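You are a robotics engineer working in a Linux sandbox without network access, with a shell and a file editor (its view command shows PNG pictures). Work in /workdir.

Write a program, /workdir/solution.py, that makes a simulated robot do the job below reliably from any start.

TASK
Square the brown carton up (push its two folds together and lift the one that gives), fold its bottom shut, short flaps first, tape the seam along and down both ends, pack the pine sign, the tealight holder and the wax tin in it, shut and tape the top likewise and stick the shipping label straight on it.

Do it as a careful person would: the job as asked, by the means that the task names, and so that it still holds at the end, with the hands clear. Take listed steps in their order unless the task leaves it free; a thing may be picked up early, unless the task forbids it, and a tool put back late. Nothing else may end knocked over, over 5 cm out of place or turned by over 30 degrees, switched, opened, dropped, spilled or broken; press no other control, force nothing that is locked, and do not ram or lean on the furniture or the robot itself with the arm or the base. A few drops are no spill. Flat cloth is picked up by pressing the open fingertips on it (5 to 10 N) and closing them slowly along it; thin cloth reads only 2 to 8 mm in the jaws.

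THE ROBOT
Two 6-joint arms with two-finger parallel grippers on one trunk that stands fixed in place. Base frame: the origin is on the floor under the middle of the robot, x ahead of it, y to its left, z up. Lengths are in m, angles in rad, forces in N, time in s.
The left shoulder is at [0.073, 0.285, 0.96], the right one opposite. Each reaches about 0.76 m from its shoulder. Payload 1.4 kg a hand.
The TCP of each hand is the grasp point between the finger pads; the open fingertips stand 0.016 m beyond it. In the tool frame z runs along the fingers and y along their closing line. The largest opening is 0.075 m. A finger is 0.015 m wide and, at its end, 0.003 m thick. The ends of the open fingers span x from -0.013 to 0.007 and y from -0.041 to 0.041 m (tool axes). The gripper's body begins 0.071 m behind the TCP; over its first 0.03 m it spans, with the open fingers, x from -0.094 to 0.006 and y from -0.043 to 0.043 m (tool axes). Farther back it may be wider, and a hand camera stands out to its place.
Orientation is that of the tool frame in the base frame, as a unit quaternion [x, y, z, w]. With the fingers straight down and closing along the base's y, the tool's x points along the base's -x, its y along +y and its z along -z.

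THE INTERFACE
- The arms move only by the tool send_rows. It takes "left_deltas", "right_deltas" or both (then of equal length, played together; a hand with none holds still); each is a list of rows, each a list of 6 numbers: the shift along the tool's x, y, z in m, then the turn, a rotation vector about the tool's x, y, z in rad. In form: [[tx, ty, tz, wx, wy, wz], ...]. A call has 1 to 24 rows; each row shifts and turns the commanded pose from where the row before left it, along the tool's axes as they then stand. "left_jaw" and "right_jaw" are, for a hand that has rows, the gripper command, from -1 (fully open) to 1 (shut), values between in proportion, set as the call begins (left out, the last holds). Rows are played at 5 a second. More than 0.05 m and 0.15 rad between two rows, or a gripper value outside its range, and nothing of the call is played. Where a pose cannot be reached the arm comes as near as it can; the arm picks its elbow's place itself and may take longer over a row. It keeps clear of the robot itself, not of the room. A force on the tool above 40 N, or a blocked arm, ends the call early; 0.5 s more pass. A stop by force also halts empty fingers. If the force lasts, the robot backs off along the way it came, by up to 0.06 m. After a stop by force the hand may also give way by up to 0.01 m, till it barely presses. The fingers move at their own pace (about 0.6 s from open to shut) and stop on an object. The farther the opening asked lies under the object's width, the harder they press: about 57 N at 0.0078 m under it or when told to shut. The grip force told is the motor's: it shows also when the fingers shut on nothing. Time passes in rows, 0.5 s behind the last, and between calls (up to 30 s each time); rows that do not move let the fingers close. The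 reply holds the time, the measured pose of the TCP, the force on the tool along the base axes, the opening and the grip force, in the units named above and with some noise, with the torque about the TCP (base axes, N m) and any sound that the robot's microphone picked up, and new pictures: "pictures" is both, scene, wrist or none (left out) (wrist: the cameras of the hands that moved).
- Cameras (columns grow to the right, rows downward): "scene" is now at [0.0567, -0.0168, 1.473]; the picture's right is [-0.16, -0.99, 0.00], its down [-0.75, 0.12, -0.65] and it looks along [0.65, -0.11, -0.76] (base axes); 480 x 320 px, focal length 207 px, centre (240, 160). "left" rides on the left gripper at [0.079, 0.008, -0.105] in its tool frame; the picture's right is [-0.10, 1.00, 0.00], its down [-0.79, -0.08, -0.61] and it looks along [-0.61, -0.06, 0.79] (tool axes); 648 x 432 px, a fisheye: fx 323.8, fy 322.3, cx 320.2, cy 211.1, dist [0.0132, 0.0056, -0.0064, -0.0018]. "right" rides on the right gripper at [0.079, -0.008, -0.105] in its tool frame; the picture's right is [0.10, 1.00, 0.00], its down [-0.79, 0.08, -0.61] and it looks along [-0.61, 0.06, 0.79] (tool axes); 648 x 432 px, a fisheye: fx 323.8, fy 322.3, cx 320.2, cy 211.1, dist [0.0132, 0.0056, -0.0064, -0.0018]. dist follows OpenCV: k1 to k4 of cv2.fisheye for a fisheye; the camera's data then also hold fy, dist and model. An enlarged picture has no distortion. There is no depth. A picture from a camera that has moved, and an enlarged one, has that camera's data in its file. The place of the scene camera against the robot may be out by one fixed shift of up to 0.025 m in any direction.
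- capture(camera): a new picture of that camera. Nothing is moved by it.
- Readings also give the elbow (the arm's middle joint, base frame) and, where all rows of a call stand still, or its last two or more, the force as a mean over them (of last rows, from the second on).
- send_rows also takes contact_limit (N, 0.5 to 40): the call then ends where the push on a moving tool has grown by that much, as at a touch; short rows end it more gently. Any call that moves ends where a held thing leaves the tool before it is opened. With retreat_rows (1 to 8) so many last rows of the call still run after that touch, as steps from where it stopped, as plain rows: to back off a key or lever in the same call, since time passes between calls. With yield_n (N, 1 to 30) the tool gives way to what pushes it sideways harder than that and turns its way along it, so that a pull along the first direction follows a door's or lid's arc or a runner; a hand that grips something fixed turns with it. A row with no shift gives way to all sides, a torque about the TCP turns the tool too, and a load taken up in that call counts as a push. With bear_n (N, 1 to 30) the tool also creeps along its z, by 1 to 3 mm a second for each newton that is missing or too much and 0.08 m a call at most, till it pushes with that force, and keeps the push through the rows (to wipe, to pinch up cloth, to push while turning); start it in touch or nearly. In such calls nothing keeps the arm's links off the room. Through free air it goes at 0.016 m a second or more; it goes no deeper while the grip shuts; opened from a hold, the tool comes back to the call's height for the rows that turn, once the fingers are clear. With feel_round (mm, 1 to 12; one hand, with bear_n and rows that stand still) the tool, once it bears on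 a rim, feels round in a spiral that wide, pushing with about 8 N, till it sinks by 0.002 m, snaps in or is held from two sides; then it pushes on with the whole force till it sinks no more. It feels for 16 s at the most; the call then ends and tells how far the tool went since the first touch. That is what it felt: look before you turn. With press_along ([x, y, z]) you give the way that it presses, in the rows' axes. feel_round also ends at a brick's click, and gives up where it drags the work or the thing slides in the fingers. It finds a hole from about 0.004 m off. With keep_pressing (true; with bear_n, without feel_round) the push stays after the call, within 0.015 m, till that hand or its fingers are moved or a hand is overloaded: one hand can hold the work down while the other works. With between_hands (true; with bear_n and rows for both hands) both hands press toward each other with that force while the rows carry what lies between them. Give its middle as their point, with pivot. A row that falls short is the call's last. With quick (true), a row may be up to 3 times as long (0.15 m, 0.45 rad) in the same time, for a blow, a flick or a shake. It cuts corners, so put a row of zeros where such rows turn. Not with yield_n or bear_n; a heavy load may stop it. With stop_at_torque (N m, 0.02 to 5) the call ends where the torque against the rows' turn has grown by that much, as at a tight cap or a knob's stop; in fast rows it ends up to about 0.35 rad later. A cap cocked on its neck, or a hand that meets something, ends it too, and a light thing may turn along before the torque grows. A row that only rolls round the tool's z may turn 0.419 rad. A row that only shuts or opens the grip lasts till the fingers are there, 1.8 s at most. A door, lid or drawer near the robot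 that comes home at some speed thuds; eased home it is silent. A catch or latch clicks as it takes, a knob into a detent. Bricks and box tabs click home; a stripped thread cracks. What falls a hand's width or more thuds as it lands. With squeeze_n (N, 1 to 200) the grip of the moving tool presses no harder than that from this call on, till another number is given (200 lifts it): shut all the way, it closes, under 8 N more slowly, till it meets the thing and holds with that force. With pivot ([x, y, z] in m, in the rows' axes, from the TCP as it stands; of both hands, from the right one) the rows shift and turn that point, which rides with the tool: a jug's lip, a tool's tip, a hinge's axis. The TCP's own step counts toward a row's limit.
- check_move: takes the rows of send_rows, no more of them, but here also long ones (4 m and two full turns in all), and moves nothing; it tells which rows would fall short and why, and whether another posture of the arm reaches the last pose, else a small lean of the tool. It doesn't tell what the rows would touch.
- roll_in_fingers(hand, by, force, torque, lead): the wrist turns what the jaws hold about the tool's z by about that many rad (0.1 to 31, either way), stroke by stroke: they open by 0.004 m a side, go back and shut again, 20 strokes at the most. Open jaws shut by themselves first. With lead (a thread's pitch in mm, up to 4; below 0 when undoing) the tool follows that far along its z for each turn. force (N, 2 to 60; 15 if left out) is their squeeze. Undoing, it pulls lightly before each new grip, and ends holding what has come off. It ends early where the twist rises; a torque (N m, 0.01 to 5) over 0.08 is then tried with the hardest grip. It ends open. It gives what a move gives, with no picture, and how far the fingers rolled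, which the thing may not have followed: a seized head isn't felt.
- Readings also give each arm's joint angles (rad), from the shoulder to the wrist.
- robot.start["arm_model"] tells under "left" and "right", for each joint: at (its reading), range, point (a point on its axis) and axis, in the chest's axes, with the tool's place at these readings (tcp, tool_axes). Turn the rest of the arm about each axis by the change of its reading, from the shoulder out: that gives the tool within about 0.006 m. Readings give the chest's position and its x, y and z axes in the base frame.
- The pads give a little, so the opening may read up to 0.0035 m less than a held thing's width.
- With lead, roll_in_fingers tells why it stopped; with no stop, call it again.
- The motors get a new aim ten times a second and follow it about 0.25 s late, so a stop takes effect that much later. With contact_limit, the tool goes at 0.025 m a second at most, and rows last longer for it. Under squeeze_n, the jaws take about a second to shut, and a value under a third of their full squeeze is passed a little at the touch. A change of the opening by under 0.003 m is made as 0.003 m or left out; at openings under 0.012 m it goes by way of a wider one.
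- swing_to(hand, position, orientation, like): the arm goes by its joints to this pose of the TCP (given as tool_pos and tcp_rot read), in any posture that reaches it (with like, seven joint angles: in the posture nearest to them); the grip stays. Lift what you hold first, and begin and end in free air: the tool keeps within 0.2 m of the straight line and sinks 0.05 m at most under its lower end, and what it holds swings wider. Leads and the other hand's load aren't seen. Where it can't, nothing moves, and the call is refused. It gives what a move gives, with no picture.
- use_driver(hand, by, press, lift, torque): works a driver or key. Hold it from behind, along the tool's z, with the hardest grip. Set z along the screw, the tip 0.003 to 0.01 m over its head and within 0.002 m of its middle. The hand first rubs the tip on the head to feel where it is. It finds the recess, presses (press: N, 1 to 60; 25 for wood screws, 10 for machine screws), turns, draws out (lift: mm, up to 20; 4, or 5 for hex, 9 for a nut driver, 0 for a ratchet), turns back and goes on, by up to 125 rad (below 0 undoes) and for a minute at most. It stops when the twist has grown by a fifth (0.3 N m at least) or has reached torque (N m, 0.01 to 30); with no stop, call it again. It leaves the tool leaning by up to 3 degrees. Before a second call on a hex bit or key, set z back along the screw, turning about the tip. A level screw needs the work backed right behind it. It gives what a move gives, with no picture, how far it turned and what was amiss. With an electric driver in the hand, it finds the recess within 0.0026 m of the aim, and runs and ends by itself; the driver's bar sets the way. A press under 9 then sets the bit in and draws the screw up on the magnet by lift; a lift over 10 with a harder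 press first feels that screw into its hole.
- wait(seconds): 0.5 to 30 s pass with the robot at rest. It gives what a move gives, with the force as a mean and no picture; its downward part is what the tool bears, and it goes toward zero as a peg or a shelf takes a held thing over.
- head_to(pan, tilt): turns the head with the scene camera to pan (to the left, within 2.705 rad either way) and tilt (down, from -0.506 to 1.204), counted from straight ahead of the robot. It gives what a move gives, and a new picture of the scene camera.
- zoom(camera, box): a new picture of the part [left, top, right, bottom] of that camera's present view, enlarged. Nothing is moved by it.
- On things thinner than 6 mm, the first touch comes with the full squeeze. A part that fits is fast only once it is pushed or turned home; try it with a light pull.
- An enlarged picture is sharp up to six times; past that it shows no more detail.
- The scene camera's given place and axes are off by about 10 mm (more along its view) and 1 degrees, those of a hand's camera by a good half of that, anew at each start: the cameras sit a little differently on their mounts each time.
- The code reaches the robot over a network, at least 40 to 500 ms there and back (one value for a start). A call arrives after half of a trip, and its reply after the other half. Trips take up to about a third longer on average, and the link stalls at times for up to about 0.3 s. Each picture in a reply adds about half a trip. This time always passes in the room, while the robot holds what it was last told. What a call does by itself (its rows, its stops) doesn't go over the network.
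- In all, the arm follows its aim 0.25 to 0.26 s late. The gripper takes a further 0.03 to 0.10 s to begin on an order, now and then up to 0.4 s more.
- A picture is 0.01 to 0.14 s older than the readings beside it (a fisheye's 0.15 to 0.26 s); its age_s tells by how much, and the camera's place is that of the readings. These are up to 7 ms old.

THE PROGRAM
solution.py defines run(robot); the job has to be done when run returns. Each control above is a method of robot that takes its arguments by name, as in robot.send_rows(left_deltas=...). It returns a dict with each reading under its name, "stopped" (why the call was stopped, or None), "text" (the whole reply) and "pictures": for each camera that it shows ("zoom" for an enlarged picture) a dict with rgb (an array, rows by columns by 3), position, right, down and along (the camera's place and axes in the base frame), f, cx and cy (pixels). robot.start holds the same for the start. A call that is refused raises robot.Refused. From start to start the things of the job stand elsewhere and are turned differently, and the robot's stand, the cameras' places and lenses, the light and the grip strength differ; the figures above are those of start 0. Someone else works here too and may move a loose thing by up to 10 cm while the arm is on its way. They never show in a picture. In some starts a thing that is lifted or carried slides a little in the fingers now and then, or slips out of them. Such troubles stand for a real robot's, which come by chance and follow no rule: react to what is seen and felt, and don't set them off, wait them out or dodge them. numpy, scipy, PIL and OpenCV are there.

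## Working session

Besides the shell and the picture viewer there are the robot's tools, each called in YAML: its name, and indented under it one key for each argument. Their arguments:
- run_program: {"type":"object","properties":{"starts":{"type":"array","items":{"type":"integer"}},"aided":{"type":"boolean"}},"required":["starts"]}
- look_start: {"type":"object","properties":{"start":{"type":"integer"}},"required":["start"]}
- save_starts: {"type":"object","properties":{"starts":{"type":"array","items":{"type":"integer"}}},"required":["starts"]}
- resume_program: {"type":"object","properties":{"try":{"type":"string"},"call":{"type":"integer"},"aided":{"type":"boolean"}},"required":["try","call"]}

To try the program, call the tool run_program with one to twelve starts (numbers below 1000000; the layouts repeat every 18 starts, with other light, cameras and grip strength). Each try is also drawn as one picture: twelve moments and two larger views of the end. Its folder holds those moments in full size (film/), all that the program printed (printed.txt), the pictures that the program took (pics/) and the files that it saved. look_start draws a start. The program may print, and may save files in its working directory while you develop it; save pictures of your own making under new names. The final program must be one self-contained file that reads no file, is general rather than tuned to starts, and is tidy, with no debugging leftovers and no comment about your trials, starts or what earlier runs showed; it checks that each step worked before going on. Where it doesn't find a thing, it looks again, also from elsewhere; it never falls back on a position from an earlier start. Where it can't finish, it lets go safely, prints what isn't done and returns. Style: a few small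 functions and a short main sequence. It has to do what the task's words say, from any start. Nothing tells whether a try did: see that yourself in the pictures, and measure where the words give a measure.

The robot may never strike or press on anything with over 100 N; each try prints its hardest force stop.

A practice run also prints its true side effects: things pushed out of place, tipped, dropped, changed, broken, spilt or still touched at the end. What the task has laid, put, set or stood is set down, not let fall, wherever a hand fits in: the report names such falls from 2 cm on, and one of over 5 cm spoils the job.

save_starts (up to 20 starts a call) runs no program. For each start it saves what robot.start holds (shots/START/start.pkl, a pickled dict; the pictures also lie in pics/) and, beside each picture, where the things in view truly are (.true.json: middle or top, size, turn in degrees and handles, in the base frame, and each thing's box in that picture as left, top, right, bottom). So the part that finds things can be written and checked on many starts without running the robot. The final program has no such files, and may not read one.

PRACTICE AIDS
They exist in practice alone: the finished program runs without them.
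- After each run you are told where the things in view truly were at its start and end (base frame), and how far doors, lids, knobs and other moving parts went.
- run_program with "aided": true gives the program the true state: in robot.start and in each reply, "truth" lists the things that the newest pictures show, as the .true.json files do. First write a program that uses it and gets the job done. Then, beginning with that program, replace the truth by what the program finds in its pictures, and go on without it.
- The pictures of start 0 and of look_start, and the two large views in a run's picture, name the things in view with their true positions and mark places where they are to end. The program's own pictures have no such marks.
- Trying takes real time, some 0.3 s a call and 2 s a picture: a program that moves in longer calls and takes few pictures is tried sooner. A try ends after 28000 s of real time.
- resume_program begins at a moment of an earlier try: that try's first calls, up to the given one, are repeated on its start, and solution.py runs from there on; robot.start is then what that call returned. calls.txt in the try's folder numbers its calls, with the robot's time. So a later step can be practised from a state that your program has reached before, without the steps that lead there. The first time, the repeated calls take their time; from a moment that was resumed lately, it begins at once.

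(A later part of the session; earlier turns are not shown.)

```bash
cd /workdir; ls; wc -l src/*.py; cat src/i_pack.py
```

```text
__pycache__
dev
final_212.py
final_246.py
pics
runs
runs_old
shots
solution.py
src
src_bak129
src_bak133
src_bak144
src_bak167
src_bak179
src_bak182
src_bak199
src_bak203
src_bak211
src_bak217
src_bak240
src_bak246
start0
tab.py
   104 src/a_geometry.py
   347 src/b_arms.py
   116 src/c_things.py
   244 src/d_eyes.py
   174 src/d_find.py
    80 src/d_gauge.py
   215 src/d_head.py
   169 src/e_square.py
   197 src/f_turn.py
   175 src/g_flaps.py
   173 src/h_tape.py
   155 src/i_pack.py
   127 src/j_label.py
    71 src/y_flow.py
    18 src/z_main.py
  2365 total
# ---------------------------------------------------------------- packing

# How a thing may be gripped (height, offsets, turns), and where it is put (how far from the middle, the hand's lean, on what level).
Stowage = namedtuple('Stowage', 'grip offs spins across tilt level')
STOWAGE = {'pine sign': Stowage(0.005, (0, -0.02, 0.02), (0, 180), 0.032, 16, 0.008),
           'tealight holder': Stowage(0.022, (0,), (0, 90, 180, 270), -0.028, -9, 0.013),
           'wax tin': Stowage(0.009, (0,), range(0, 360, 15), 0.032, 14, 0.027)}
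FINGER_BACKS = np.array([(x, k * y, z) for k in (-1, 1) for *xs, y, z in ((-0.013, 0.007, 0.041, 0.016), (-0.022, 0.007, 0.05, -0.015)) for x in xs])


def packing_place(arms, eyes):
    """As near to the right shoulder as the goods' board allows."""
    def at(y):
        return Carton(on_table([eyes.site[0], y]), 0, UPRIGHT)

    return at(*best(lambda y: min(board_gaps(arms, at(y))[1], 0.03) - 0.2 * abs(y + 0.08), np.arange(-0.08, 0.04, 0.01))).foot


def to_neighbours(arms, name, points):
    return min([1] + [arms.things[other].gap(points).min() for other in GOODS if other in arms.things and other != name])


def grasp_room(arms, pose):
    q = joints('right', [pose])[0][0]
    return min(0.01, (q - EASY_LOW)[2] / 20 + 0.01, arms.room([*GOODS, 'red board'], 0.075, right=[pose, pose.back(0.06)]))


def best_grasp(arms, name, good):
    """A grasp by its sides, from above, where its neighbours leave room for the fingers."""
    def grasp(off, spin, ahead, aside):
        axes = good.axes @ yawed(spin) @ turn(LEFT, -ahead) @ turn(AHEAD, aside) @ down()
        return Pose(good.middle + good.axes @ [off, 0, plan.grip + 0.015 * sin(abs(aside)) - good.half[2]], axes)

    def merit(off, spin, ahead, aside):
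        pose = grasp(off, spin, ahead, aside)
        beside = min(0.012, to_neighbours(arms, name, pose.tcp + FINGER_BACKS @ pose.axes.T))
        as_now = pose.axes[:, 1] @ arms.aim('right').axes[:, 1]
        return grasp_room(arms, pose) + beside / 2 - 0.1 * abs(off) - 0.0002 * abs(ahead) - 0.0001 * abs(aside) + 0.0002 * as_now

    plan = STOWAGE[name]
    return grasp(*best(merit, plan.offs, plan.spins, (0, -7, 7), (0, -7, 7)))


def draw_near(arms, eyes, name):
    """Drag a thing that an upright hand cannot reach to a better place, with the fingertips on its top."""
    def fingers(good, height, force=0.0):
        axes = yawed(yaw_of(good.middle - root)) @ turn(LEFT, -np.interp(norm((good.middle - root)[:2]), [0.45, 0.62], [10, 42])) @ down()
        return Pose(good.middle + (good.half[2] + height) * UP, axes, -force * UP)

    def moved(x, y):
        return good._replace(middle=good.middle + [x, y, 0])

    def merit(*by):
        to = moved(*by)
        outline = np.vstack([to.corners(), to.middle + np.outer([-1, 0, 1], to.half[0] * to.axes[:, 0]) / 2])
        clear = min(0.025, to_neighbours(arms, name, outline), arms.things['carton'].gap(to.middle) - 0.06)
        return clear - max(0.48, norm((to.middle - root)[:2])) - 3 * max(0, board.gap(on_table(to.middle)) + 0.02) - 0.2 * norm(by)

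    root, board = shoulder('right', AS_TOLD), arms.things['red board']
    good = approach(arms, lambda: eyes.good(name), lambda good: dict(right=fingers(good, 0.04)), opening=0)
    goal = moved(*best(merit, *2 * [np.arange(-0.08, 0.081, 0.01)]))
    arms.move(step=0.008, rest=1, right=[fingers(good, 0), fingers(good, -0.006, 4)])
    arms.move(step=0.008, rest=1, right=fingers(goal, -0.006, 4))
    arms.move(step=0.012, right=[fingers(goal, 0), fingers(goal, 0.05)])
    arms.things[name] = goal


def pick_good(arms, eyes, name):
    """Lift one of the goods; gives its width between the fingers."""
    length, width, height = GOODS[name]
    for other in list(GOODS)[list(GOODS).index(name) + 1:]:
        eyes.good(other)
    for _ in range(2):
        if grasp_room(arms, best_grasp(arms, name, eyes.good(name))) < 0.003:
            draw_near(arms, eyes, name)
    good = approach(arms, lambda: eyes.good(name), lambda good: dict(right=best_grasp(arms, name, good).back(0.06)), opening=0.075)
    pose = best_grasp(arms, name, good)
    expect(grasp_room(arms, pose) > -0.004, f'the {name} is out of reach')
    if pose.axes[:, 1] @ arms.aim('right').axes[:, 1] < cos(25):
        arms.travel(right=pose.back(0.06))
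    for above in (0.043, 0.03):
        arms.move(step=0.01, rest=1, right=pose.back(above))
        arms.trim('right', AHEAD, LEFT)
    arms.move(step=0.007, rest=1, right=pose)
    expect(arms.lag('right')[2] > (-0.013 if name in eyes.lifted else -0.009), f'the fingers have come down on the {name}')
    arms.grip(right=0)
    held = min((width, height), key=lambda size: abs(arms.gap('right') - size))
    expect(abs(arms.gap('right') - held) < 0.007, f'the {name} is not between the fingers')
    line = good.middle + np.outer([-0.5, 0, 0.5], (length - width) * good.axes[:, 0])
    arms.arm['right'].take([(*((point - pose.tcp) @ pose.axes), 0.03) for point in line], 0.6, ZERO, pose)
    arms.things.pop(name)
    eyes.lifted.add(name)
    arms.move(step=0.015, right=pose.back(0.05))
    return held


def stow_good(arms, eyes, name, width):
    """Lower it through the carton's middle, where alone the hand has room, and lean the hand to set it down at one side."""
    def inside(box, k, height, aside=0):
        lowest = plan.level + plan.grip + 0.026 * sin(abs(k * plan.tilt))
        axes = box.axes @ turn(AHEAD, aside) @ turn(LEFT, -k * plan.tilt) @ down(90)
        return Pose(box.foot + k * plan.across * box.across + (lowest + height) * UP, axes)

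    def above_carton(box):
        return inside(box, 0, 0.205 - plan.level, *best(lambda aside: min(0.15, joints('right', [inside(box, 0, 0.2, aside)])[1][0]), (0, 4, 8, 12)))

    plan = STOWAGE[name]
    box = approach(arms, eyes.carton_place, lambda box: dict(right=above_carton(box)))
    arms.move(step=0.012, rest=1, right=inside(box, 0, 0.125 - plan.level))
    arms.trim('right', AHEAD, LEFT)
    arms.move(step=0.01, rest=1, right=[inside(box, 0.2, 0.07 - plan.level), inside(box, 1, 0.012)])
    arms.trim('right')
    arms.move(step=0.005, rest=2, right=inside(box, 1, -0.004))  # DEV log(arms, 'set %s' % fmt(1000 * arms.lag('right')))
    expect(arms.lag('right')[2] > (-0.04 if eyes.retries else -0.025) and abs(arms.gap('right') - width) < 0.007, f'the {name} does not get to the bottom')
    arms.arm['right'].take()
    arms.grip(right=width + 0.009)
    arms.move(step=0.012, right=[inside(box, 1, 0).back(0.035), inside(box, 0.2, 0.09 - plan.level), inside(box, 0, 0.125 - plan.level), above_carton(box)])


def open_up(arms, eyes):
    """Bring the carton near the goods and splay its short flaps, to make room for the hand."""
    ease_short_flaps(arms, eyes, packing_place(arms, eyes), (-70, -25))
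    arms.park()


def uncover(arms, eyes, name):
    """Whether a good lies on the table. The carton is drawn aside if it may hide the good or keep the hand from it."""
    with contextlib.suppress(Trouble):
        good = eyes.good(name)
        if arms.things['carton'].gap(good.middle) > 0.05 and not eyes.behind_carton(good):
            return True
    tow(arms, eyes, packing_place(arms, eyes) + 0.11 * LEFT, 0, 'left')
    arms.park('left')
    with contextlib.suppress(Trouble):
        return eyes.good(name) is not None


def pack(arms, eyes, name):
    expect(name not in eyes.lifted or uncover(arms, eyes, name), f'the {name} is not found')
    width, place = pick_good(arms, eyes, name), packing_place(arms, eyes)
    if eyes.box.foot[1] > place[1] + 0.05:
        arms.travel(right=Pose(arms.things['red board'].middle + 0.11 * UP, arms.aim('right').axes))
        tow(arms, eyes, place, 0, 'left')
        arms.park('left')
    try:
        stow_good(arms, eyes, name, width)
    except Trouble:
        beside = eyes.box.block().gap(on_table(arms.where('right')) + 0.1 * UP)
        if arms.gap('right') > 0.01 or beside > 0.02:
            raise
        let_go(arms, eyes)
        if beside > -0.045 and uncover(arms, eyes, name):
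            raise
        print(f'The {name} has slipped out into the carton.')
    arms.park('right')  # DEV overlay(eyes.look(eyes.box.middle, 0.12), 'in'); print([(n[:4], fmt(1000 * (t['centre'] - eyes.box.foot)), t['tilt']) for n, t in eyes.th().items() if n in GOODS])
```

```bash
cd /workdir; cat src/d_head.py; cat src/y_flow.py src/z_main.py
```

```text
class Eyes:
    """The head camera, and what is known of the things on the table."""

    def __init__(self, robot, arms):
        self.robot, self.arms, self.things, self.pan, self.retries, self.lifted = robot, arms, arms.things, 0, 0, set()
        self.mount, self.whole, self.site, self.fed_label, self.label_side = np.zeros(6), None, None, None, None
        self.box, self.or_else, self.lying_gun, self.gun_places = Carton(on_table([0.4, 0]), 0, LYING, FLAT), [], None, {}

    def hidden(self, with_load=True):
        return np.vstack([self.arms.body(hand)[:None if with_load else BODY_BALLS] for hand in SIDE])

    def overview(self):
        self.whole = View(self.robot.head_to(pan=self.pan, tilt=1.0)['pictures']['scene'], self.mount, None, self.hidden())
        return self.whole

    def look(self, point, size, with_load=True):
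        """An enlarged picture that reaches size up and down from a point."""
        half = min(160, size * self.whole.focal / ((point - self.whole.eye) @ self.whole.axes[:, 2])) * np.array([1.5, 1])
        middle = np.clip(self.whole.project(point), half, [480, 320] - half)
        picture = self.robot.zoom(camera='scene', box=[int(v) for v in (*(middle - half), *(middle + half))])['pictures']['zoom']
        if burnt(picture):
            picture = unburnt(picture, self.robot.capture(camera='scene')['pictures']['scene'])
        hidden = self.hidden(with_load)
        return View(picture, self.mount, self.whole, hidden[norm(hidden[:, :3] - self.whole.eye) < norm(point - self.whole.eye) + size / 2])

    def board(self, name, size, colour, near, swing, laden=None):
        middle = self.whole.peak(colour, BOARD, 0.22, near, (0.28, 0.32))
        view, shape = self.look(middle, 0.24), slab(size, TABLE)
        x = fit(view, laden or shape, colour, [*middle[:2], 0], 0.08, swing)
        if view.quality(shape(x), colour)[1] > 0.08:
            self.things[name] = standing(x, size, TABLE)
        expect(name in self.things, f'the {name} is not found')
        return view, shape, x

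    def take_stock(self):
        """Find everything anew; gives the sights that the camera can be checked by."""
        self.overview()
        sights = [self.board('black board', BLACK_BOARD, 'black', (0.5, 0.38), 30, board_and_feeder),
                  self.board('red board', RED_BOARD, 'maroon', (0.45, -0.4), 90),
                  self.find_carton(self.whole.peak('card', TABLE + 0.03, 0.25, (0.42, 0), (0.25, 0.4)))]
        middle, self.things['feeder'] = self.box.middle, feeder(self.things['black board'], 0.03)
        self.things['leaflet'] = leaflet(fit(self.whole, leaflet_shape, 'grey', [middle[0] + 0.2, middle[1], 0], 0.13, 5))
        self.gun()
        return sights

    def survey(self):
        """Find the things, and how the camera sits: by the things' sizes and by the robot's own plate."""
        self.mount, self.pan = np.zeros(6), (0, 0.1, -0.1)[self.retries % 3]
        self.mount[0] -= plate_offset(self.overview())
        self.mount = calibrate(self.take_stock() + [(self.whole, plate_shape, ZERO)], self.mount)
        self.take_stock()

    def gauge_arms(self):
        """The arms are not quite where they read. Find their faults from how their cameras and the head see the leaflet."""
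        arms, sheet = self.arms, self.things['leaflet']
        head = self.look(sheet.middle - 0.1 * sheet.axes[:, 0], 0.2)
        sheet = leaflet(head.refine(leaflet_shape, [*(sheet.middle - sheet.axes @ [0.1, 0, 0.154])[:2], yaw_of(sheet.axes[:, 0])], [0.01, 0.01, 3]))
        head_marks, shots = marks(head.picture['rgb'], head.project, sheet), []
        for hand in SIDE:
            for pose in gauging_poses(arms, hand):
                with contextlib.suppress(Trouble):
                    arms.travel(**{hand: pose})
                    arms.reply = self.robot.wait(seconds=0.5)
                    picture = self.robot.capture(camera=hand)['pictures'][hand]
                    shots.append(hand_shot(hand, arms.angles(hand), picture, head, head_marks, sheet))
            arms.park(hand)
            expect(sum(shot.hand == hand for shot in shots) >= 7, f'the {hand} hand does not see the leaflet')
        faults, miss = arm_faults(shots, head.eye, sheet)  # DEV print('gauge', len(shots), round(miss, 2), np.degrees(faults[:, :6]).round(1).tolist(), (1000 * faults[:, 6:]).round().tolist())
        expect(miss < 2.5, 'the arms are not gauged')
        self.mount[1] -= faults[:, 7].mean()
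        faults[:, 7] -= faults[:, 7].mean()
        for hand, fault in zip(SIDE, faults):
            q = solve(hand, arms.aim(hand).tcp, arms.aim(hand).axes)[0]
            FAULTS[hand] = fault
            arms.arm[hand].aim = Pose(*chain(hand, q)[:2], ZERO, ZERO)

    def foresee(self, **changes):
        self.box = self.box._replace(**changes)
        self.things['carton'] = self.box.block()

    def shows_carton(self, view, box, plainly):
        shown, edges, colour = view.quality(solid(box.faces()), 'card')
        return shown > 0.25 and colour > 0.25 and edges > (0.16 if plainly else max(0.085, 0.04 / colour))

    def carton_place(self):
        """The carton, when only its place can have changed."""
        return self.carton(stiff=True)

    def carton(self, stiff=False, **changes):
        """The carton, looked for where it should be after the given changes, and then around there."""
        self.foresee(**changes)
        view = self.look(self.box.block().middle, 0.19)
        box = fit_carton(view, self.box, stiff=stiff)
        if np.abs(np.subtract(box.flaps, self.box.flaps)).max() > 25:
            box = fit_carton(view, box._replace(skew=self.box.skew))
        if self.shows_carton(view, box, True):
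            self.foresee(**box._asdict())
            self.or_else = []
        else:
            self.find_carton(self.box.middle, box)
        return self.box

    def find_carton(self, middle, *likely):
        """Look for the carton in a wide picture, in each of the ways that it may lie."""
        view, found = self.look(middle, 0.27), list(likely)
        for box in (self.box, *self.or_else):
            ways = {LYING: [(0, skew) for skew in (FLAT, 32, 54, 83)], BOTTOM_UP: [(0, 90), (0, 45), (60, 55)][:3 if max(box.flaps) < 30 else 1]}
            for spin, skew in ways.get(box.turns, [(0, 90)]):
                guess = box._replace(foot=on_table(middle), yaw=box.yaw + spin, skew=skew)
                found.append(fit_carton(view, guess._replace(foot=2 * guess.foot - on_table(guess.middle)), 0.11, 40))
            found.append(fit_carton(view, box))
        box = max(found, key=lambda box: view.merit(solid(box.faces()), 'card') * (1.15 if any(box is other for other in likely) else 1))
        expect(self.shows_carton(view, box, False), 'the carton is not found')
        self.box = box
        self.foresee()
        return view, lambda x: solid(box._replace(foot=on_table(x), yaw=x[2], skew=FLAT).faces()), carton_numbers(box)[:3]

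    def good(self, name):
        """One of the goods: looked for where it was, then with the hand out of the way all over the right half of the table.
        One that has been lifted may have fallen on its side."""
        def on_board(point):
            return board.gap(on_table(point) + 0.005 * UP) < 0

        def fitted(view, middle, reach, size, swing):
            x = fit(view, good_shape(name, size, BOARD), colour, [*middle[:2], yaw_of(was.axes[:, 0])], reach, swing)
            foot = BOARD if on_board(x) else TABLE
            x = fit(view, good_shape(name, size, foot), colour, x, 0.016, min(swing, 5))
            return standing(x, size, foot), good_shape(name, size, foot)(x)

        def sought(middle, reach, confined):
            view = self.look(middle, max(reach, 0.11) + 0.05)
            beside_carton = 1 - view.outline(self.box.corners())
            if colour == 'wood' and name in self.lifted:
                view.ground = view.lighter(middle) * beside_carton
            view.ground = view.ground * (view.outline(board.corners([0.02, 0.02, 0.035])) if confined else beside_carton)
            good, shape = max((fitted(view, middle, reach, *way) for way in ways), key=lambda found: view.merit(found[1], colour))
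            shown, edges, coloured = view.quality(shape, colour)  # DEV overlay(view, '%s q%.2f %.2f %.2f' % (name, shown, edges, coloured), shape)
            if shown > 0.3 and edges > (0.17 if confined or reach < 0.02 else 0.24) and coloured > 0.33:
                self.things[name] = good
                return True
            return was is not board and norm((good.middle - was.middle)[:2]) < 0.008 and edges > 0.06 and coloured > 0.33

        board, (length, width, height) = self.things['red board'], GOODS[name]
        was, (colour, swing) = self.things.get(name, board), COLOUR_AND_SWING[name]
        ways = [(GOODS[name], swing)] + [((length, height, width), 90)] * (name in self.lifted and name != 'wax tin')
        if sought(was.middle, 0.11 if on_board(was.middle) else 0.012, on_board(was.middle)):
            return self.things[name]
        for aside in (0.5, 0.12):
            self.arms.park('right', aside=aside)
            if any(sought(board.middle + y * LEFT, 0.2, confined) for y, confined in ((0, True), (0, False), (0.25, False))):
                return self.things[name]
        raise Trouble(f'the {name} is not found')

    def behind_carton(self, thing):
        return self.whole.sample(self.whole.outline(self.box.corners()), self.whole.project(thing.corners())).mean() > 0.2

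    def label(self):
        """The label on its feeder; its x points away from the robot."""
        was, shape = self.things.get('label', self.things['feeder']), slab(LABEL, LABEL_HEIGHT)
        view = self.look(was.middle, 0.15)
        x = fit(view, shape, 'white', [*view.peak('white', LABEL_HEIGHT, 0.07, was.middle, (0.11, 0.11))[:2], yaw_of(was.axes[:, 0])], 0.024, 15)
        shown, edges, coloured = view.quality(shape(x), 'white')  # DEV overlay(view, 'label q%.2f %.2f %.2f' % (shown, edges, coloured), shape(x)); print('label', x)
        expect(shown > 0.3 and edges > 0.15 and coloured > 0.5, 'the label is not found')
        self.things['label'] = standing(x, LABEL, LABEL_HEIGHT)
        self.fed_label = self.fed_label or self.things['label']
        return self.things['label']

    def label_waits(self):
        with contextlib.suppress(Trouble):
            return self.label()

    def held_label(self, tcp, axes):
        """The middle of the hanging label's free end, and the way that it points."""
        view, edge = self.look(tcp + 0.05 * axes[:, 2], 0.11, with_load=False), tcp - 0.004 * axes[:, 2]
        x = np.array([*edge[:2], yaw_of(axes[:, 2]), edge[2], 0, -np.degrees(np.arcsin(axes[2, 2])), 20])
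        x = view.search(hanging_label, x, view.paint('white'), 0.02, 10, 0.004)[0]
        x = view.refine(hanging_label, x, [0.01, 0.01, 4, 0.003, 3, 5, 10], (8, 6, 3, 2))
        shown, edges, coloured = view.quality(hanging_label(x), 'white')  # DEV overlay(view, 'held q%.2f %.2f %.2f' % (shown, edges, coloured), hanging_label(x)); print('held label', x, self.th().get('shipping label'))
        expect(edges > 0.15 and coloured > 0.4, 'the label is not seen in the hand')
        start, run = hanging_label(x)[1][-1]
        return start + run / 2, x[2]

    def stuck_label(self, place):
        """By how much the label that lies near a place on the carton is askew."""
        view, shape = self.look(place, 0.12), slab(LABEL, place[2] - 0.002)
        x = fit(view, shape, 'white', [*place[:2], self.box.yaw + 90], 0.04, 20)  # DEV overlay(view, 'stuck q%.2f %.2f %.2f' % view.quality(shape(x), 'white'), shape(x)); print('stuck', np.round(1000 * (x[:2] - place[:2])), round(x[2] - 90 - self.box.yaw, 1), self.th().get('shipping label'))
        expect(view.quality(shape(x), 'white')[2] > 0.5, 'the label is not on the carton')
        return x[2] - 90 - self.box.yaw

    def foresee_gun(self, gun):
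        self.lying_gun, self.things['gun'] = gun, gun.block()

    def gun(self):
        """The lying gun, looked for where it should be and by its red hub."""
        def shape(x):
            return gun_shape(lying_gun(x))

        board = self.things['black board'].middle
        view = self.look(board, 0.22)
        found = [fit(view, shape, 'red', [*view.peak('red', BOARD + 0.055, 0.075, board, (0.28, 0.28))[:2], 0], 0.009, 180)]
        if self.lying_gun:
            known = np.array([*self.lying_gun.hub[:2], yaw_of(self.lying_gun.axes[:, 0])])
            found += [known, fit(view, shape, 'red', known, 0.012, 5)]
        x = max(found, key=lambda x: view.merit(shape(x), 'red'))
        expect(view.quality(shape(x), 'red')[1] > 0.14, 'the tape gun is not found')
        self.foresee_gun(lying_gun(x))
        return self.lying_gun

    def held_gun(self, guess):
        view = self.look(guess.roller + guess.axes @ [-0.1, 0.03, 0], 0.14, with_load=False)
        gun = fit_held_gun(view, guess, self.arms.where('left', ZERO))
        expect(self.arms.gap('left') > 0.012 and view.quality(gun_shape(gun), 'red')[2] > 0.25, 'the tape gun is not seen in the hand')
        return gun




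# ---------------------------------------------------------------- the job


def look_round(arms, eyes):
    arms.park()
    eyes.survey()
    eyes.gauge_arms()
    eyes.take_stock()
    eyes.site = choose_site(arms, eyes.box)
    eyes.gun_places = dict(home=eyes.lying_gun, stand=gun_stand(arms, eyes.lying_gun))
    for name in GOODS:
        eyes.good(name)


STEPS = [('finding the things', look_round),
         ('laying the tape gun aside', move_gun, 'stand'),
         ('squaring the carton up', square_up),
         ('standing it bottom up', turn_to, BOTTOM_UP),
         ('easing the short bottom flaps', ease_bottom),
         ('folding the short bottom flaps', fold_short_flaps),
         ('shutting and taping the bottom', seal),
         ('turning the carton upright', turn_to, UPRIGHT),
         ('opening it wide', open_up),
         *((f'packing the {name}', pack, name) for name in GOODS),
         ('folding the short top flaps', fold_short_flaps),
         ('shutting and taping the top', seal),
         ('putting the tape gun back', move_gun, 'home'),
         ('laying the label on', put_label),
         ('rubbing the label on', rub_label)]
TRIES = 5


def let_go(arms, eyes):
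    """Ease off, put back what is carried and take both hands out of the way."""
    for hand, arm in arms.arm.items():
        arm.bias = ZERO
        if arm.origin is not None and arms.gap(hand) < 0.01:
            arm.take()
    arms.things['carton'] = eyes.box.block()._replace(half=eyes.box.block().half + 0.02)
    pinching = {hand: 0.03 for hand, arm in arms.arm.items() if arm.origin is None and arm.opening < 0.0005 < arms.gap(hand)}
    with contextlib.suppress(Trouble):
        arms.move(rest=3, opening=pinching, **{hand: Pose(arms.where(hand, TIP), arms.reading(hand)[1]) for hand in SIDE})
    for hand, arm in arms.arm.items():
        for _ in range(4):
            with contextlib.suppress(Trouble):
                arms.withdraw(hand)
            if arms.things['carton'].gap(arms.where(hand)) > 0.02:
                break
        if arm.origin is not None:
            arms.move(step=0.015, **{hand: arms.aim(hand).moved(0.06 * UP)})
            arms.set_down(hand, arm.origin, 0.075)
    arms.park()


def attempt(arms, eyes, title, step, *what):
    """Do a step; after trouble, let go, look at everything anew and try it again. Tells whether it is done."""
    for count in range(TRIES):
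        eyes.retries = count
        try:
            if count:
                let_go(arms, eyes)
            if count and step is not look_round:
                eyes.take_stock()
            step(arms, eyes, *what)
            eyes.or_else = []
            return True
        except Exception as trouble:
            print(f'Trouble {title}: {trouble}')  # DEV troubled(arms, eyes, title, trouble)
    return False


def give_up(arms, eyes):
    """Let go of everything, and put the tape gun back if that can be done."""
    for step, *what in ((let_go,), (move_gun, 'home'))[:2 if eyes.gun_places else 1]:
            step(arms, eyes, *what)


def run(robot):
    arms = Arms(robot)
    eyes = Eyes(robot, arms)
    for index, step in enumerate(STEPS):
        if not attempt(arms, eyes, *step):
            give_up(arms, eyes)
            print('Not done: ' + '; '.join(title for title, *_ in STEPS[index:]) + '.')
            return
    print('The carton is packed, taped and labelled.')
```

```bash
cd /workdir; cat src/d_eyes.py | sed -n 1,244p; grep -n "def good_shape" -A22 src/d_find.py; grep -n "GOODS\|COLOUR_AND" src/c_things.py src/d_find.py
```

```text
# ---------------------------------------------------------------- seeing

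NO_FACES, NOTHING = np.zeros((0, 3, 3)), np.zeros((0, 2, 3))


def above(values, level, width):
    return 0.5 + 0.5 * np.tanh((values - level) / width)


def sides(faces):
    """The four sides of each face (corner, side, side), as lines (start, run)."""
    o, u, v = np.moveaxis(faces, 1, 0)
    return np.stack([np.concatenate([o, o + v, o, o + u]), np.concatenate([u, u, v, v])], 1)


def solid(faces, lines=NOTHING):
    """A shape: its faces, and the lines at which edges are to be seen."""
    return faces, np.concatenate([sides(faces), lines])


def box_faces(block):
    """The top and the four upright faces of a block."""
    a, b, c = (2 * block.axes * block.half).T
    o = block.middle - (a + b + c) / 2
    return np.array([(o + c, a, b), (o, a, c), (o + b, a, c), (o, b, c), (o + a, b, c)])


def ring(middle, axes, radius, count=20):
    """A circle about the axes' z, as lines."""
    angles = np.linspace(0, 360, count + 1)
    points = middle + 1.008 * radius * (np.outer(cos(angles), axes[:, 0]) + np.outer(sin(angles), axes[:, 1]))
    return np.stack([points[:-1], np.diff(points, axis=0)], 1)


class Sketch:
    """Points on the edges and spots on the faces of a shape, as far as an eye sees them."""

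    def __init__(self, shape, eye, pitch=0.008):
        (faces, lines), self.pitch = shape, pitch
        counts = np.maximum(1, norm(lines[:, 1]) // pitch).astype(int)
        self.line = np.repeat(np.arange(len(lines)), counts)
        self.part = np.concatenate([(np.arange(n) + 0.5) / n for n in counts])[:, None]
        points = self.edges(shape)[0]
        keep = np.flatnonzero(self.in_sight(points, faces, eye))
        keep = keep[np.unique(np.round(unit(points[keep] - eye) / pitch), axis=0, return_index=True)[1]]
        self.line, self.part = self.line[keep], self.part[keep]
        self.points, self.ways = self.edges(shape)
        grid = np.array(list(itertools.product((np.arange(7) + 0.5) / 7, repeat=2)))
        spots = (faces[:, :1] + grid @ faces[:, 1:]).reshape(-1, 3)
        areas = np.abs((np.repeat(np.cross(faces[:, 1], faces[:, 2]), 49, 0) * unit(eye - spots)).sum(1)) / 49
        keep = self.in_sight(spots, faces, eye)
        self.spots, self.areas = spots[keep], areas[keep]

    def edges(self, shape):
        lines = shape[1][self.line]
        return lines[:, 0] + self.part * lines[:, 1], unit(lines[:, 1])

    @staticmethod
    def in_sight(points, faces, eye):
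        normals, rays = np.cross(faces[:, 1], faces[:, 2]), eye - points
        t = ((faces[:, 0] * normals).sum(1) - points @ normals.T) / (rays @ normals.T + 1e-15)
        hits = points[:, None] + t[..., None] * rays[:, None] - faces[:, 0]
        uv = np.einsum('pfi,fij->pfj', hits, np.linalg.pinv(faces[:, 1:]))
        return ~((t > 0.002) & (uv > 0).all(2) & (uv < 1).all(2)).any(1)


class View:
    """A picture of the head camera: where its pixels look, which colours and which edges they show."""

    def __init__(self, picture, mount=np.zeros(6), whole=None, hidden=()):
        self.picture, self.focal = picture, picture['f']
        self.centre = np.array([picture['cx'], picture['cy']]) - 0.5
        self.remount(mount)
        logs = np.log(cv2.GaussianBlur(picture['rgb'].astype(np.float32), (0, 0), 1.0) + 4)
        self.tone = np.array([logs.mean(2), logs[..., 0] - logs[..., 1], logs[..., 1] - logs[..., 2]])
        self.wood = self.wood_tone() if whole is None else whole.wood + self.tone_against(whole)
        self.open, self.ground = np.ones(logs.shape[:2], np.float32), 1
        if whole:
            self.open[max(0, int(self.project(PLATE_EDGE + 0.008 * AHEAD)[1])):] = 0
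        for ball in hidden:
            radius = self.focal * (ball[3] + 0.004) / max(0.1, (ball[:3] - self.eye) @ self.axes[:, 2])
            cv2.circle(self.open, tuple(np.clip(self.project(ball[:3]), -9999, 9999).astype(int).tolist()), int(radius), 0, -1)
        down_slope, right_slope = np.gradient(self.tone * np.float32([1, 2, 1.5])[:, None, None], axis=(1, 2))
        xx, xy, yy = (right_slope ** 2).sum(0), (right_slope * down_slope).sum(0), (down_slope ** 2).sum(0)
        self.slopes = np.sqrt([np.abs(xx * float(sin(a) ** 2) - xy * float(sin(2 * a)) + yy * float(cos(a) ** 2)) for a in range(0, 180, 15)])
        edges = self.slopes / (self.slopes + 0.03)
        edges -= np.roll(edges, 6, 0)
        self.edges = {blur: np.array([(cv2.GaussianBlur(cv2.dilate(e, np.ones((blur, blur))), (0, 0), 0.4 * blur + 0.4) - 0.06) * self.open
                                      for e in edges]) for blur in (1, 5)}

    def remount(self, mount):
        """mount: how the camera really sits against what it tells, as a shift and a turn."""
        self.eye = self.picture['position'] + mount[:3]
        self.axes = Rot.from_rotvec(mount[3:]).as_matrix() @ np.column_stack([self.picture[k] for k in ('right', 'down', 'along')])

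    def wood_tone(self):
        table = np.array(list(itertools.product(np.arange(0.36, 0.66, 0.01), np.arange(-0.75, 0.55, 0.01), [TABLE])))
        tones = self.tones(table)
        return np.median(tones[(tones[:, 1] > 0.12) & (tones[:, 2] > 0.22)], 0)

    def tones(self, points):
        return np.column_stack([self.sample(tone, self.project(points)) for tone in self.tone])

    def tone_against(self, whole):
        """By how much this picture is lighter and tinted, where it shows the same as the first one."""
        points = self.at_height(np.array(list(itertools.product(range(8, 480, 16), range(8, 320, 16)))), TABLE)
        changes = self.tones(points) - whole.tones(points)
        changes = changes[(np.abs(changes[:, 1:]).max(1) < 0.08) & (np.abs(whole.tones(points)[:, 0] - whole.wood[0]) < 0.6)]
        return np.median(changes, 0) if len(changes) > 20 else ZERO

    def colour(self, name):
        """How surely (0 to 1) each pixel has that colour; colours are told against the table's wood."""
        light, red, yellow = self.tone - self.wood[:, None, None]
        grey = above(-red, 0.1, 0.03) * above(-yellow, 0.14, 0.03) * above(red, -0.36, 0.03)
        return {'card': lambda: above(cv2.GaussianBlur(yellow - 1.5 * red, (0, 0), 1.5), 0, 0.03) * above(yellow, -0.1, 0.03) * above(red, -0.15, 0.03),
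                'wood': lambda: above(-np.abs(yellow - 2.1 * red), -0.2, 0.04) * above(yellow, -0.12, 0.03) * above(light, -0.7, 0.1),
                'grey': lambda: grey,
                'black': lambda: grey * above(-light, -0.1, 0.1),
                'white': lambda: grey * above(light, 0.45, 0.1),
                'maroon': lambda: above(red, 0.1, 0.03) * above(-yellow, 0.15, 0.02) * above(-red, -0.4, 0.03),
                'red': lambda: np.maximum(above(red - 0.5 * yellow, 0.45, 0.04) * above(-yellow, 0.1, 0.04), above(red - yellow, 0.6, 0.06)),
                'walnut': lambda: above(red, 0.12, 0.03) * above(yellow, -0.14, 0.02),
                'green': lambda: above(-red, 0.38, 0.03)}[name]().astype(np.float32) * self.ground

    def lighter(self, near):
        """A mask of what is lighter than the table's wood near a point."""
        light = cv2.GaussianBlur(self.tone[0], (0, 0), 2)
        pixels = self.project(on_table(near) + list(itertools.product(np.linspace(-0.08, 0.16, 25), np.linspace(-0.22, 0.22, 45), [0])))
        wood = self.sample(light, pixels)[self.sample(self.colour('wood') * self.open, pixels) > 0.5]
        return above(light, np.median(wood) + 0.17, 0.05) if wood.size else 1

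    def outline(self, points):
        """A mask of the pixels that the points' hull covers."""
        return cv2.fillConvexPoly(np.zeros_like(self.open), cv2.convexHull(self.project(points).astype(np.int32)), 1)

    def project(self, points):
        d = (points - self.eye) @ self.axes
        return self.centre + self.focal * d[..., :2] / np.maximum(d[..., 2:], 0.05)

    def at_height(self, pixels, z):
        rays = ((pixels - self.centre) / self.focal) @ self.axes[:, :2].T + self.axes[:, 2]
        return self.eye + rays * (z - self.eye[2]) / np.minimum(rays[..., 2:], -0.01)

    @staticmethod
    def sample(image, pixels, layer=None):
        u, v = np.moveaxis(pixels, -1, 0).astype(np.float32)
        if layer is not None:
            height = image.shape[1]
            image, v = image.reshape(-1, image.shape[2]), np.where((v >= 0) & (v <= height - 1), v + height * layer, -9).astype(np.float32)
        shape = (-1, u.shape[-1])
        return cv2.remap(image, u.reshape(shape), v.reshape(shape), cv2.INTER_LINEAR).reshape(u.shape) if u.size else u

    def directed(self, points, ways):
        pixels = self.project(points)
        way = self.project(points + 0.002 * ways) - pixels
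        return pixels, way, np.round(np.arctan2(way[..., 1], way[..., 0]) * 12 / np.pi).astype(int) % 12

    def match(self, sketch, paint, blur, pivot=ZERO, moves=np.zeros((1, 3))):
        """How well a sketch fits the edges and the paint, for each of the moves (x, y, yaw about pivot)."""
        turns = Rot.from_euler('z', -moves[:, 2:], degrees=True).as_matrix()
        shifts = (pivot + moves * [1, 1, 0])[:, None]
        pixels, _, layer = self.directed((sketch.points - pivot) @ turns + shifts, sketch.ways @ turns)
        spots = self.sample(paint, self.project((sketch.spots - pivot) @ turns + shifts))
        return sketch.pitch * self.sample(self.edges[blur], pixels, layer).sum(1) + 25 * spots @ sketch.areas

    def paint(self, name):
        return (self.colour(name) - 0.5) * self.open

    def search(self, shape, x, paint, reach, swing, step=0.008, swing_step=5):
        """The best of the shape's placings x = (x, y, yaw, ...) on a grid, and its score."""
        shifts, yaws = np.arange(-(reach // step), reach // step + 1) * step, np.arange(-(swing // swing_step), swing // swing_step + 1) * swing_step
        moves = np.array(list(itertools.product(shifts, shifts, yaws)))
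        scores = self.match(Sketch(shape(x), self.eye, 0.012), paint, 5, on_table(x), moves)
        return np.concatenate([x[:3] + moves[scores.argmax()], x[3:]]), scores.max()

    def sightings(self, shape, reach, pitch=0.006):
        """Look across the shape's edges for the picture's; gives a function for how far a shape's edges miss those."""
        sketch = Sketch(shape, self.eye, pitch)
        pixels, way, layer = self.directed(sketch.points, sketch.ways)
        across, offsets = unit(way + 1e-9) @ [[0, 1], [-1, 0]], np.arange(-reach, reach + 0.1, 0.25)
        found = self.sample(self.edges[1], pixels[:, None] + offsets[:, None] * across[:, None], layer[:, None])
        nearest = (found * np.exp(-0.7 * (offsets / reach) ** 2)).argmax(1)
        seen = pixels + offsets[nearest, None] * across
        weight = np.clip(found[np.arange(len(found)), nearest], 0, 0.4) * (norm(way) * norm(sketch.points - self.eye) > 0.0005 * self.focal)
        return lambda shape: 2 * weight * ((self.project(sketch.edges(shape)[0]) - seen) * across).sum(1)

    def refine(self, shape, x, spread, reaches=(6, 3, 2)):
        """Fit the numbers x of a shape to the picture's edges; spread tells how far each may be off."""
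        guess, spread = np.array(x, float), np.array(spread, float)
        x = np.zeros(len(guess))
        for reach in reaches:
            miss = self.sightings(shape(guess + x * spread), reach)
            x = adjust(lambda x: miss(shape(guess + x * spread)), x)
        return guess + x * spread

    def quality(self, shape, colour):
        """How much of a shape is in view, how clear its edges are there, and how much of it has its colour."""
        sketch = Sketch(shape, self.eye)
        pixels, _, layer = self.directed(sketch.points, sketch.ways)
        shown, spots = self.sample(self.open, pixels), self.project(sketch.spots)
        areas = sketch.areas * self.sample(self.open, spots)
        return (shown.mean(), self.sample(self.edges[1], pixels, layer).sum() / (shown.sum() + 1),
                self.sample(self.colour(colour), spots) @ areas / (areas.sum() + 1e-9))

    def merit(self, shape, colour):
        shown, edges, coloured = self.quality(shape, colour)
        return min(shown, 0.4) * edges * (0.2 + coloured)

    def peak(self, colour, z, size, near, within):
        """Where, at height z, a patch of that size shows most of a colour."""
        xs, ys = (near[k] + np.arange(-within[k], within[k], 0.004) for k in (0, 1))
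        grid = np.stack(np.broadcast_arrays(xs[:, None], ys, z), -1)
        amount = self.sample(self.colour(colour) * self.open, self.project(grid))
        return grid.reshape(-1, 3)[cv2.GaussianBlur(amount, (0, 0), size / 0.012, borderType=cv2.BORDER_CONSTANT).argmax()]


def burnt(picture):
    """Whether coloured things are overexposed in a picture."""
    return ((picture['rgb'][..., 0] > 250) & (picture['rgb'][..., 2] < 200)).mean() > 0.004


def unburnt(picture, wide):
    """An overexposed enlargement dimmed to the wide picture's brightness, and with what is burnt out in it taken from there."""
    k = wide['f'] / picture['f']
    to_wide = np.column_stack([k * np.eye(2), [wide[c] - 0.5 - k * (picture[c] - 0.5) for c in ('cx', 'cy')]])
    same = cv2.warpAffine(np.float32(wide['rgb']), to_wide, (480, 320), flags=cv2.INTER_LINEAR | cv2.WARP_INVERSE_MAP)
    sound = (picture['rgb'].max(2) < 245) & (same.min(2) > 25)
    dimmed = picture['rgb'] / np.median(picture['rgb'][sound] / same[sound], 0)
    return dict(picture, rgb=np.where(picture['rgb'] < 250, dimmed, np.maximum(dimmed, same)).clip(0, 255).astype(np.uint8))


def adjust(misses, x):
    """Robust Gauss-Newton steps; x is scaled so that it is expected to be about 0 +- 1."""
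    for _ in range(2):
        now = misses(x)
        slope = np.column_stack([(misses(x + 0.01 * e) - now) / 0.01 for e in np.eye(len(x))])
        step = np.zeros(len(x))
        for _ in range(6):
            weighted = slope.T / (1 + ((now + slope @ step) / 0.6) ** 2)
            step = np.linalg.solve(weighted @ slope + np.eye(len(x)), -weighted @ now - x)
        x = x + step
    return x


35:def good_shape(name, size, foot):
36-    def shape(x):
37-        block = standing(x, size, foot)
38-        top = block.middle + block.half[2] * UP
39-        if name == 'wax tin':
40-            rim, height = ring(top, block.axes, 0.028, 16), 2 * block.half[2] * UP
41-            wall = np.concatenate([ring(top, block.axes, 0.027, 16), np.tile(-height, (16, 1, 1))], 1)
42-            return np.vstack([wall, square(top, block.axes, 0.039)]), np.vstack([rim, rim - [height, ZERO]])
43-        return solid(box_faces(block), ring(top, block.axes, 0.0204) if size == GOODS['tealight holder'] else NOTHING)
44-    return shape
45-
46-
47-def gun_shape(gun):
48-    def top(point, z):
49-        return gun.roller + gun.axes @ (point + z * UP)
50-
51-    handle = box_faces(Block(top(np.array([-0.231, 0.033, 0]), 0), gun.axes, np.array([0.064, 0.01, 0.018])))
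52-    rings = [ring(top(point, z), gun.axes, radius)
53-             for point, z, radius in ((ROLL, 0.026, 0.053), (ROLL, 0.026, 0.0375), (ROLL, 0.029, 0.0145), (ZERO, 0.0275, ROLLER))]
54-    return np.vstack([handle, square(top(ROLL, 0.026), gun.axes, 0.04)]), np.vstack([sides(handle), *rings])
55-
56-
57-def lying_gun(x):
src/c_things.py:114:GOODS = {'pine sign': (0.14, 0.05, 0.019), 'tealight holder': (0.052, 0.052, 0.04), 'wax tin': (0.056, 0.056, 0.028)}
src/d_find.py:6:COLOUR_AND_SWING = {'pine sign': ('wood', 90), 'tealight holder': ('walnut', 45), 'wax tin': ('green', 0)}
src/d_find.py:43:        return solid(box_faces(block), ring(top, block.axes, 0.0204) if size == GOODS['tealight holder'] else NOTHING)
```

```bash
cd /workdir; cat dev/m4.py; cat dev/pine.py; grep -l "slipped out into" runs/*/printed.txt runs/*/log.txt 2>/dev/null; ls runs/247_start391 | head -30; ls runs | tail -5
```

```text
TRACE=set(); SHOW='zoom'; TRIES=3
DROP=[None]; _pl=Arms.play
def play(s,aims,jaws):
    if DROP[0] is None or s.arm['right'].origin is None or 'right' not in aims[0]: return _pl(s,aims,jaws)
    if DROP[0]>=len(aims): DROP[0]-=len(aims); return _pl(s,aims,jaws)
    n=DROP[0]; DROP[0]=None
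    if n: _pl(s,aims[:n],jaws)
    _pl(s,(aims[n:]+aims[-1:]*3)[:3],{'right':0.075}); _pl(s,[{'right':s.aim('right')}]*4,{'right':0})
    raise Trouble('dropped')
Arms.play=play
def where(eyes,name):
    eyes.look(eyes.box.middle+np.array([0,-0.2,0]),0.3); t=eyes.th().get(name)
    return '%s tilt %s'%(fmt(1000*(np.array(t['centre'])-eyes.box.foot)),t['tilt']) if t else 'unseen'
def drops(arms,eyes,names,many=3):
    rng=np.random.default_rng(int(1e4*abs(arms.reply['right_force'][0]))+CALLS[0])
    for name in names:
        left,count,line=many,0,name[:4]+':'
        while count<4:
            n=DROP[0]=int(rng.integers(2,17)) if left else None; eyes.retries=count
            try:
                if count: let_go(arms,eyes); eyes.take_stock(); log(arms,'> again '+name+' '+where(eyes,name)); save(); line+=' #%d'%CALLS[0]
                pack(arms,eyes,name); line+=' packed '+where(eyes,name); break
            except Exception as t:
                if 'dropped' in str(t): left-=1; count=1; line+=' D%d'%n
                else: count+=1; line+=' [%s]'%str(t)[:34]; DROP[0]=None; LOUD0=LOUD[0]; import traceback; print(traceback.format_exc()[-500:]); overlay(eyes.look(eyes.box.middle+np.array([0,-0.2,0]),0.25),'trouble')
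        DROP[0]=None; say(line+(' FAILED' if count>=4 else ''))
        if count>=4: let_go(arms,eyes); eyes.take_stock()
def main(arms,eyes):
    steps(arms,eyes,8)
    if STEP[0]==9: drops(arms,eyes,GOODS)
import sys,glob,pickle
src=''.join(open(f).read()+'\n' for f in sorted(glob.glob('/workdir/src/[a-y]*.py'))); exec(src)
np.set_printoptions(precision=2,suppress=True,linewidth=160)
def recs(d):
    f=open(d+'/data.pkl','rb'); whole=None
    while True:
        try: r=pickle.load(f)
        except EOFError: return
        if r['whole'] is not None: whole=r['whole']
        r['whole']=whole; yield r
def view_of(r):
    pic=dict(r['pic']); pic['rgb']=cv2.imdecode(pic['rgb'],1); w=View(r['whole'],r['mount'])
    return View(pic,r['mount'],w,r['hidden'])
if __name__=='__main__':
  for run in sys.argv[1:]:
    for d in sorted(glob.glob('/workdir/runs/%s_start*'%run)):
        n=0
        for r in recs(d):
            t={t['name']:t for t in r['truth'] or []}.get('pine sign')
            if r['tag']!='sought' or not t or 'pine sign' not in r['things']: continue
            v=view_of(r); b=Block(*r['things']['pine sign'])
            g=np.array(list(itertools.product(np.linspace(-.85,.85,15),np.linspace(-.7,.7,7),[1])))*b.half@b.axes.T+b.middle
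            ok=v.sample(v.open,v.project(g))>0.9
            if ok.mean()<0.5 or norm(b.middle[:2]-t['centre'][:2])>0.012: continue
            T=v.tones(g[ok])-v.wood
            tab=np.array(list(itertools.product(np.arange(0.36,0.66,0.004),np.arange(-0.7,-0.1,0.004),[TABLE]))); tab=tab[(v.sample(v.open,v.project(tab))>0.9)&(Block(*r['things']['red board']).gap(tab)>0.04)&(Block(*r['things']['carton']).gap(tab)>0.08)]
            W=v.tones(tab)-v.wood if len(tab)>20 else np.zeros((1,3))
            print(d[-8:],r['call'],'light',np.percentile(T[:,0],[10,30,50]),'red',np.median(T[:,1]).round(2),'yel',np.median(T[:,2]).round(2),'table light',np.percentile(W[:,0],[50,90,98]),'y-1.5r',np.median(T[:,2]-1.5*T[:,1]).round(2)); n+=1
            if n>=2: break
runs/247_start385/log.txt
runs/247_start388/log.txt
runs/247_start389/log.txt
runs/247_start392/log.txt
calls.txt
data.pkl
defl.txt
film
film.png
log.txt
o_0008.jpg
o_0009.jpg
o_0013.jpg
o_0014.jpg
o_0101.jpg
o_0102.jpg
o_0103.jpg
o_0104.jpg
o_0105.jpg
o_0106.jpg
o_0107.jpg
o_0109.jpg
o_0124.jpg
o_0125.jpg
o_0126.jpg
o_0128.jpg
o_0133.jpg
o_0134.jpg
o_0136.jpg
o_0143.jpg
o_0144.jpg
o_0146.jpg
o_0151.jpg
o_0152.jpg
247_start389
247_start391
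247_start392
247_start393
247_start395
```

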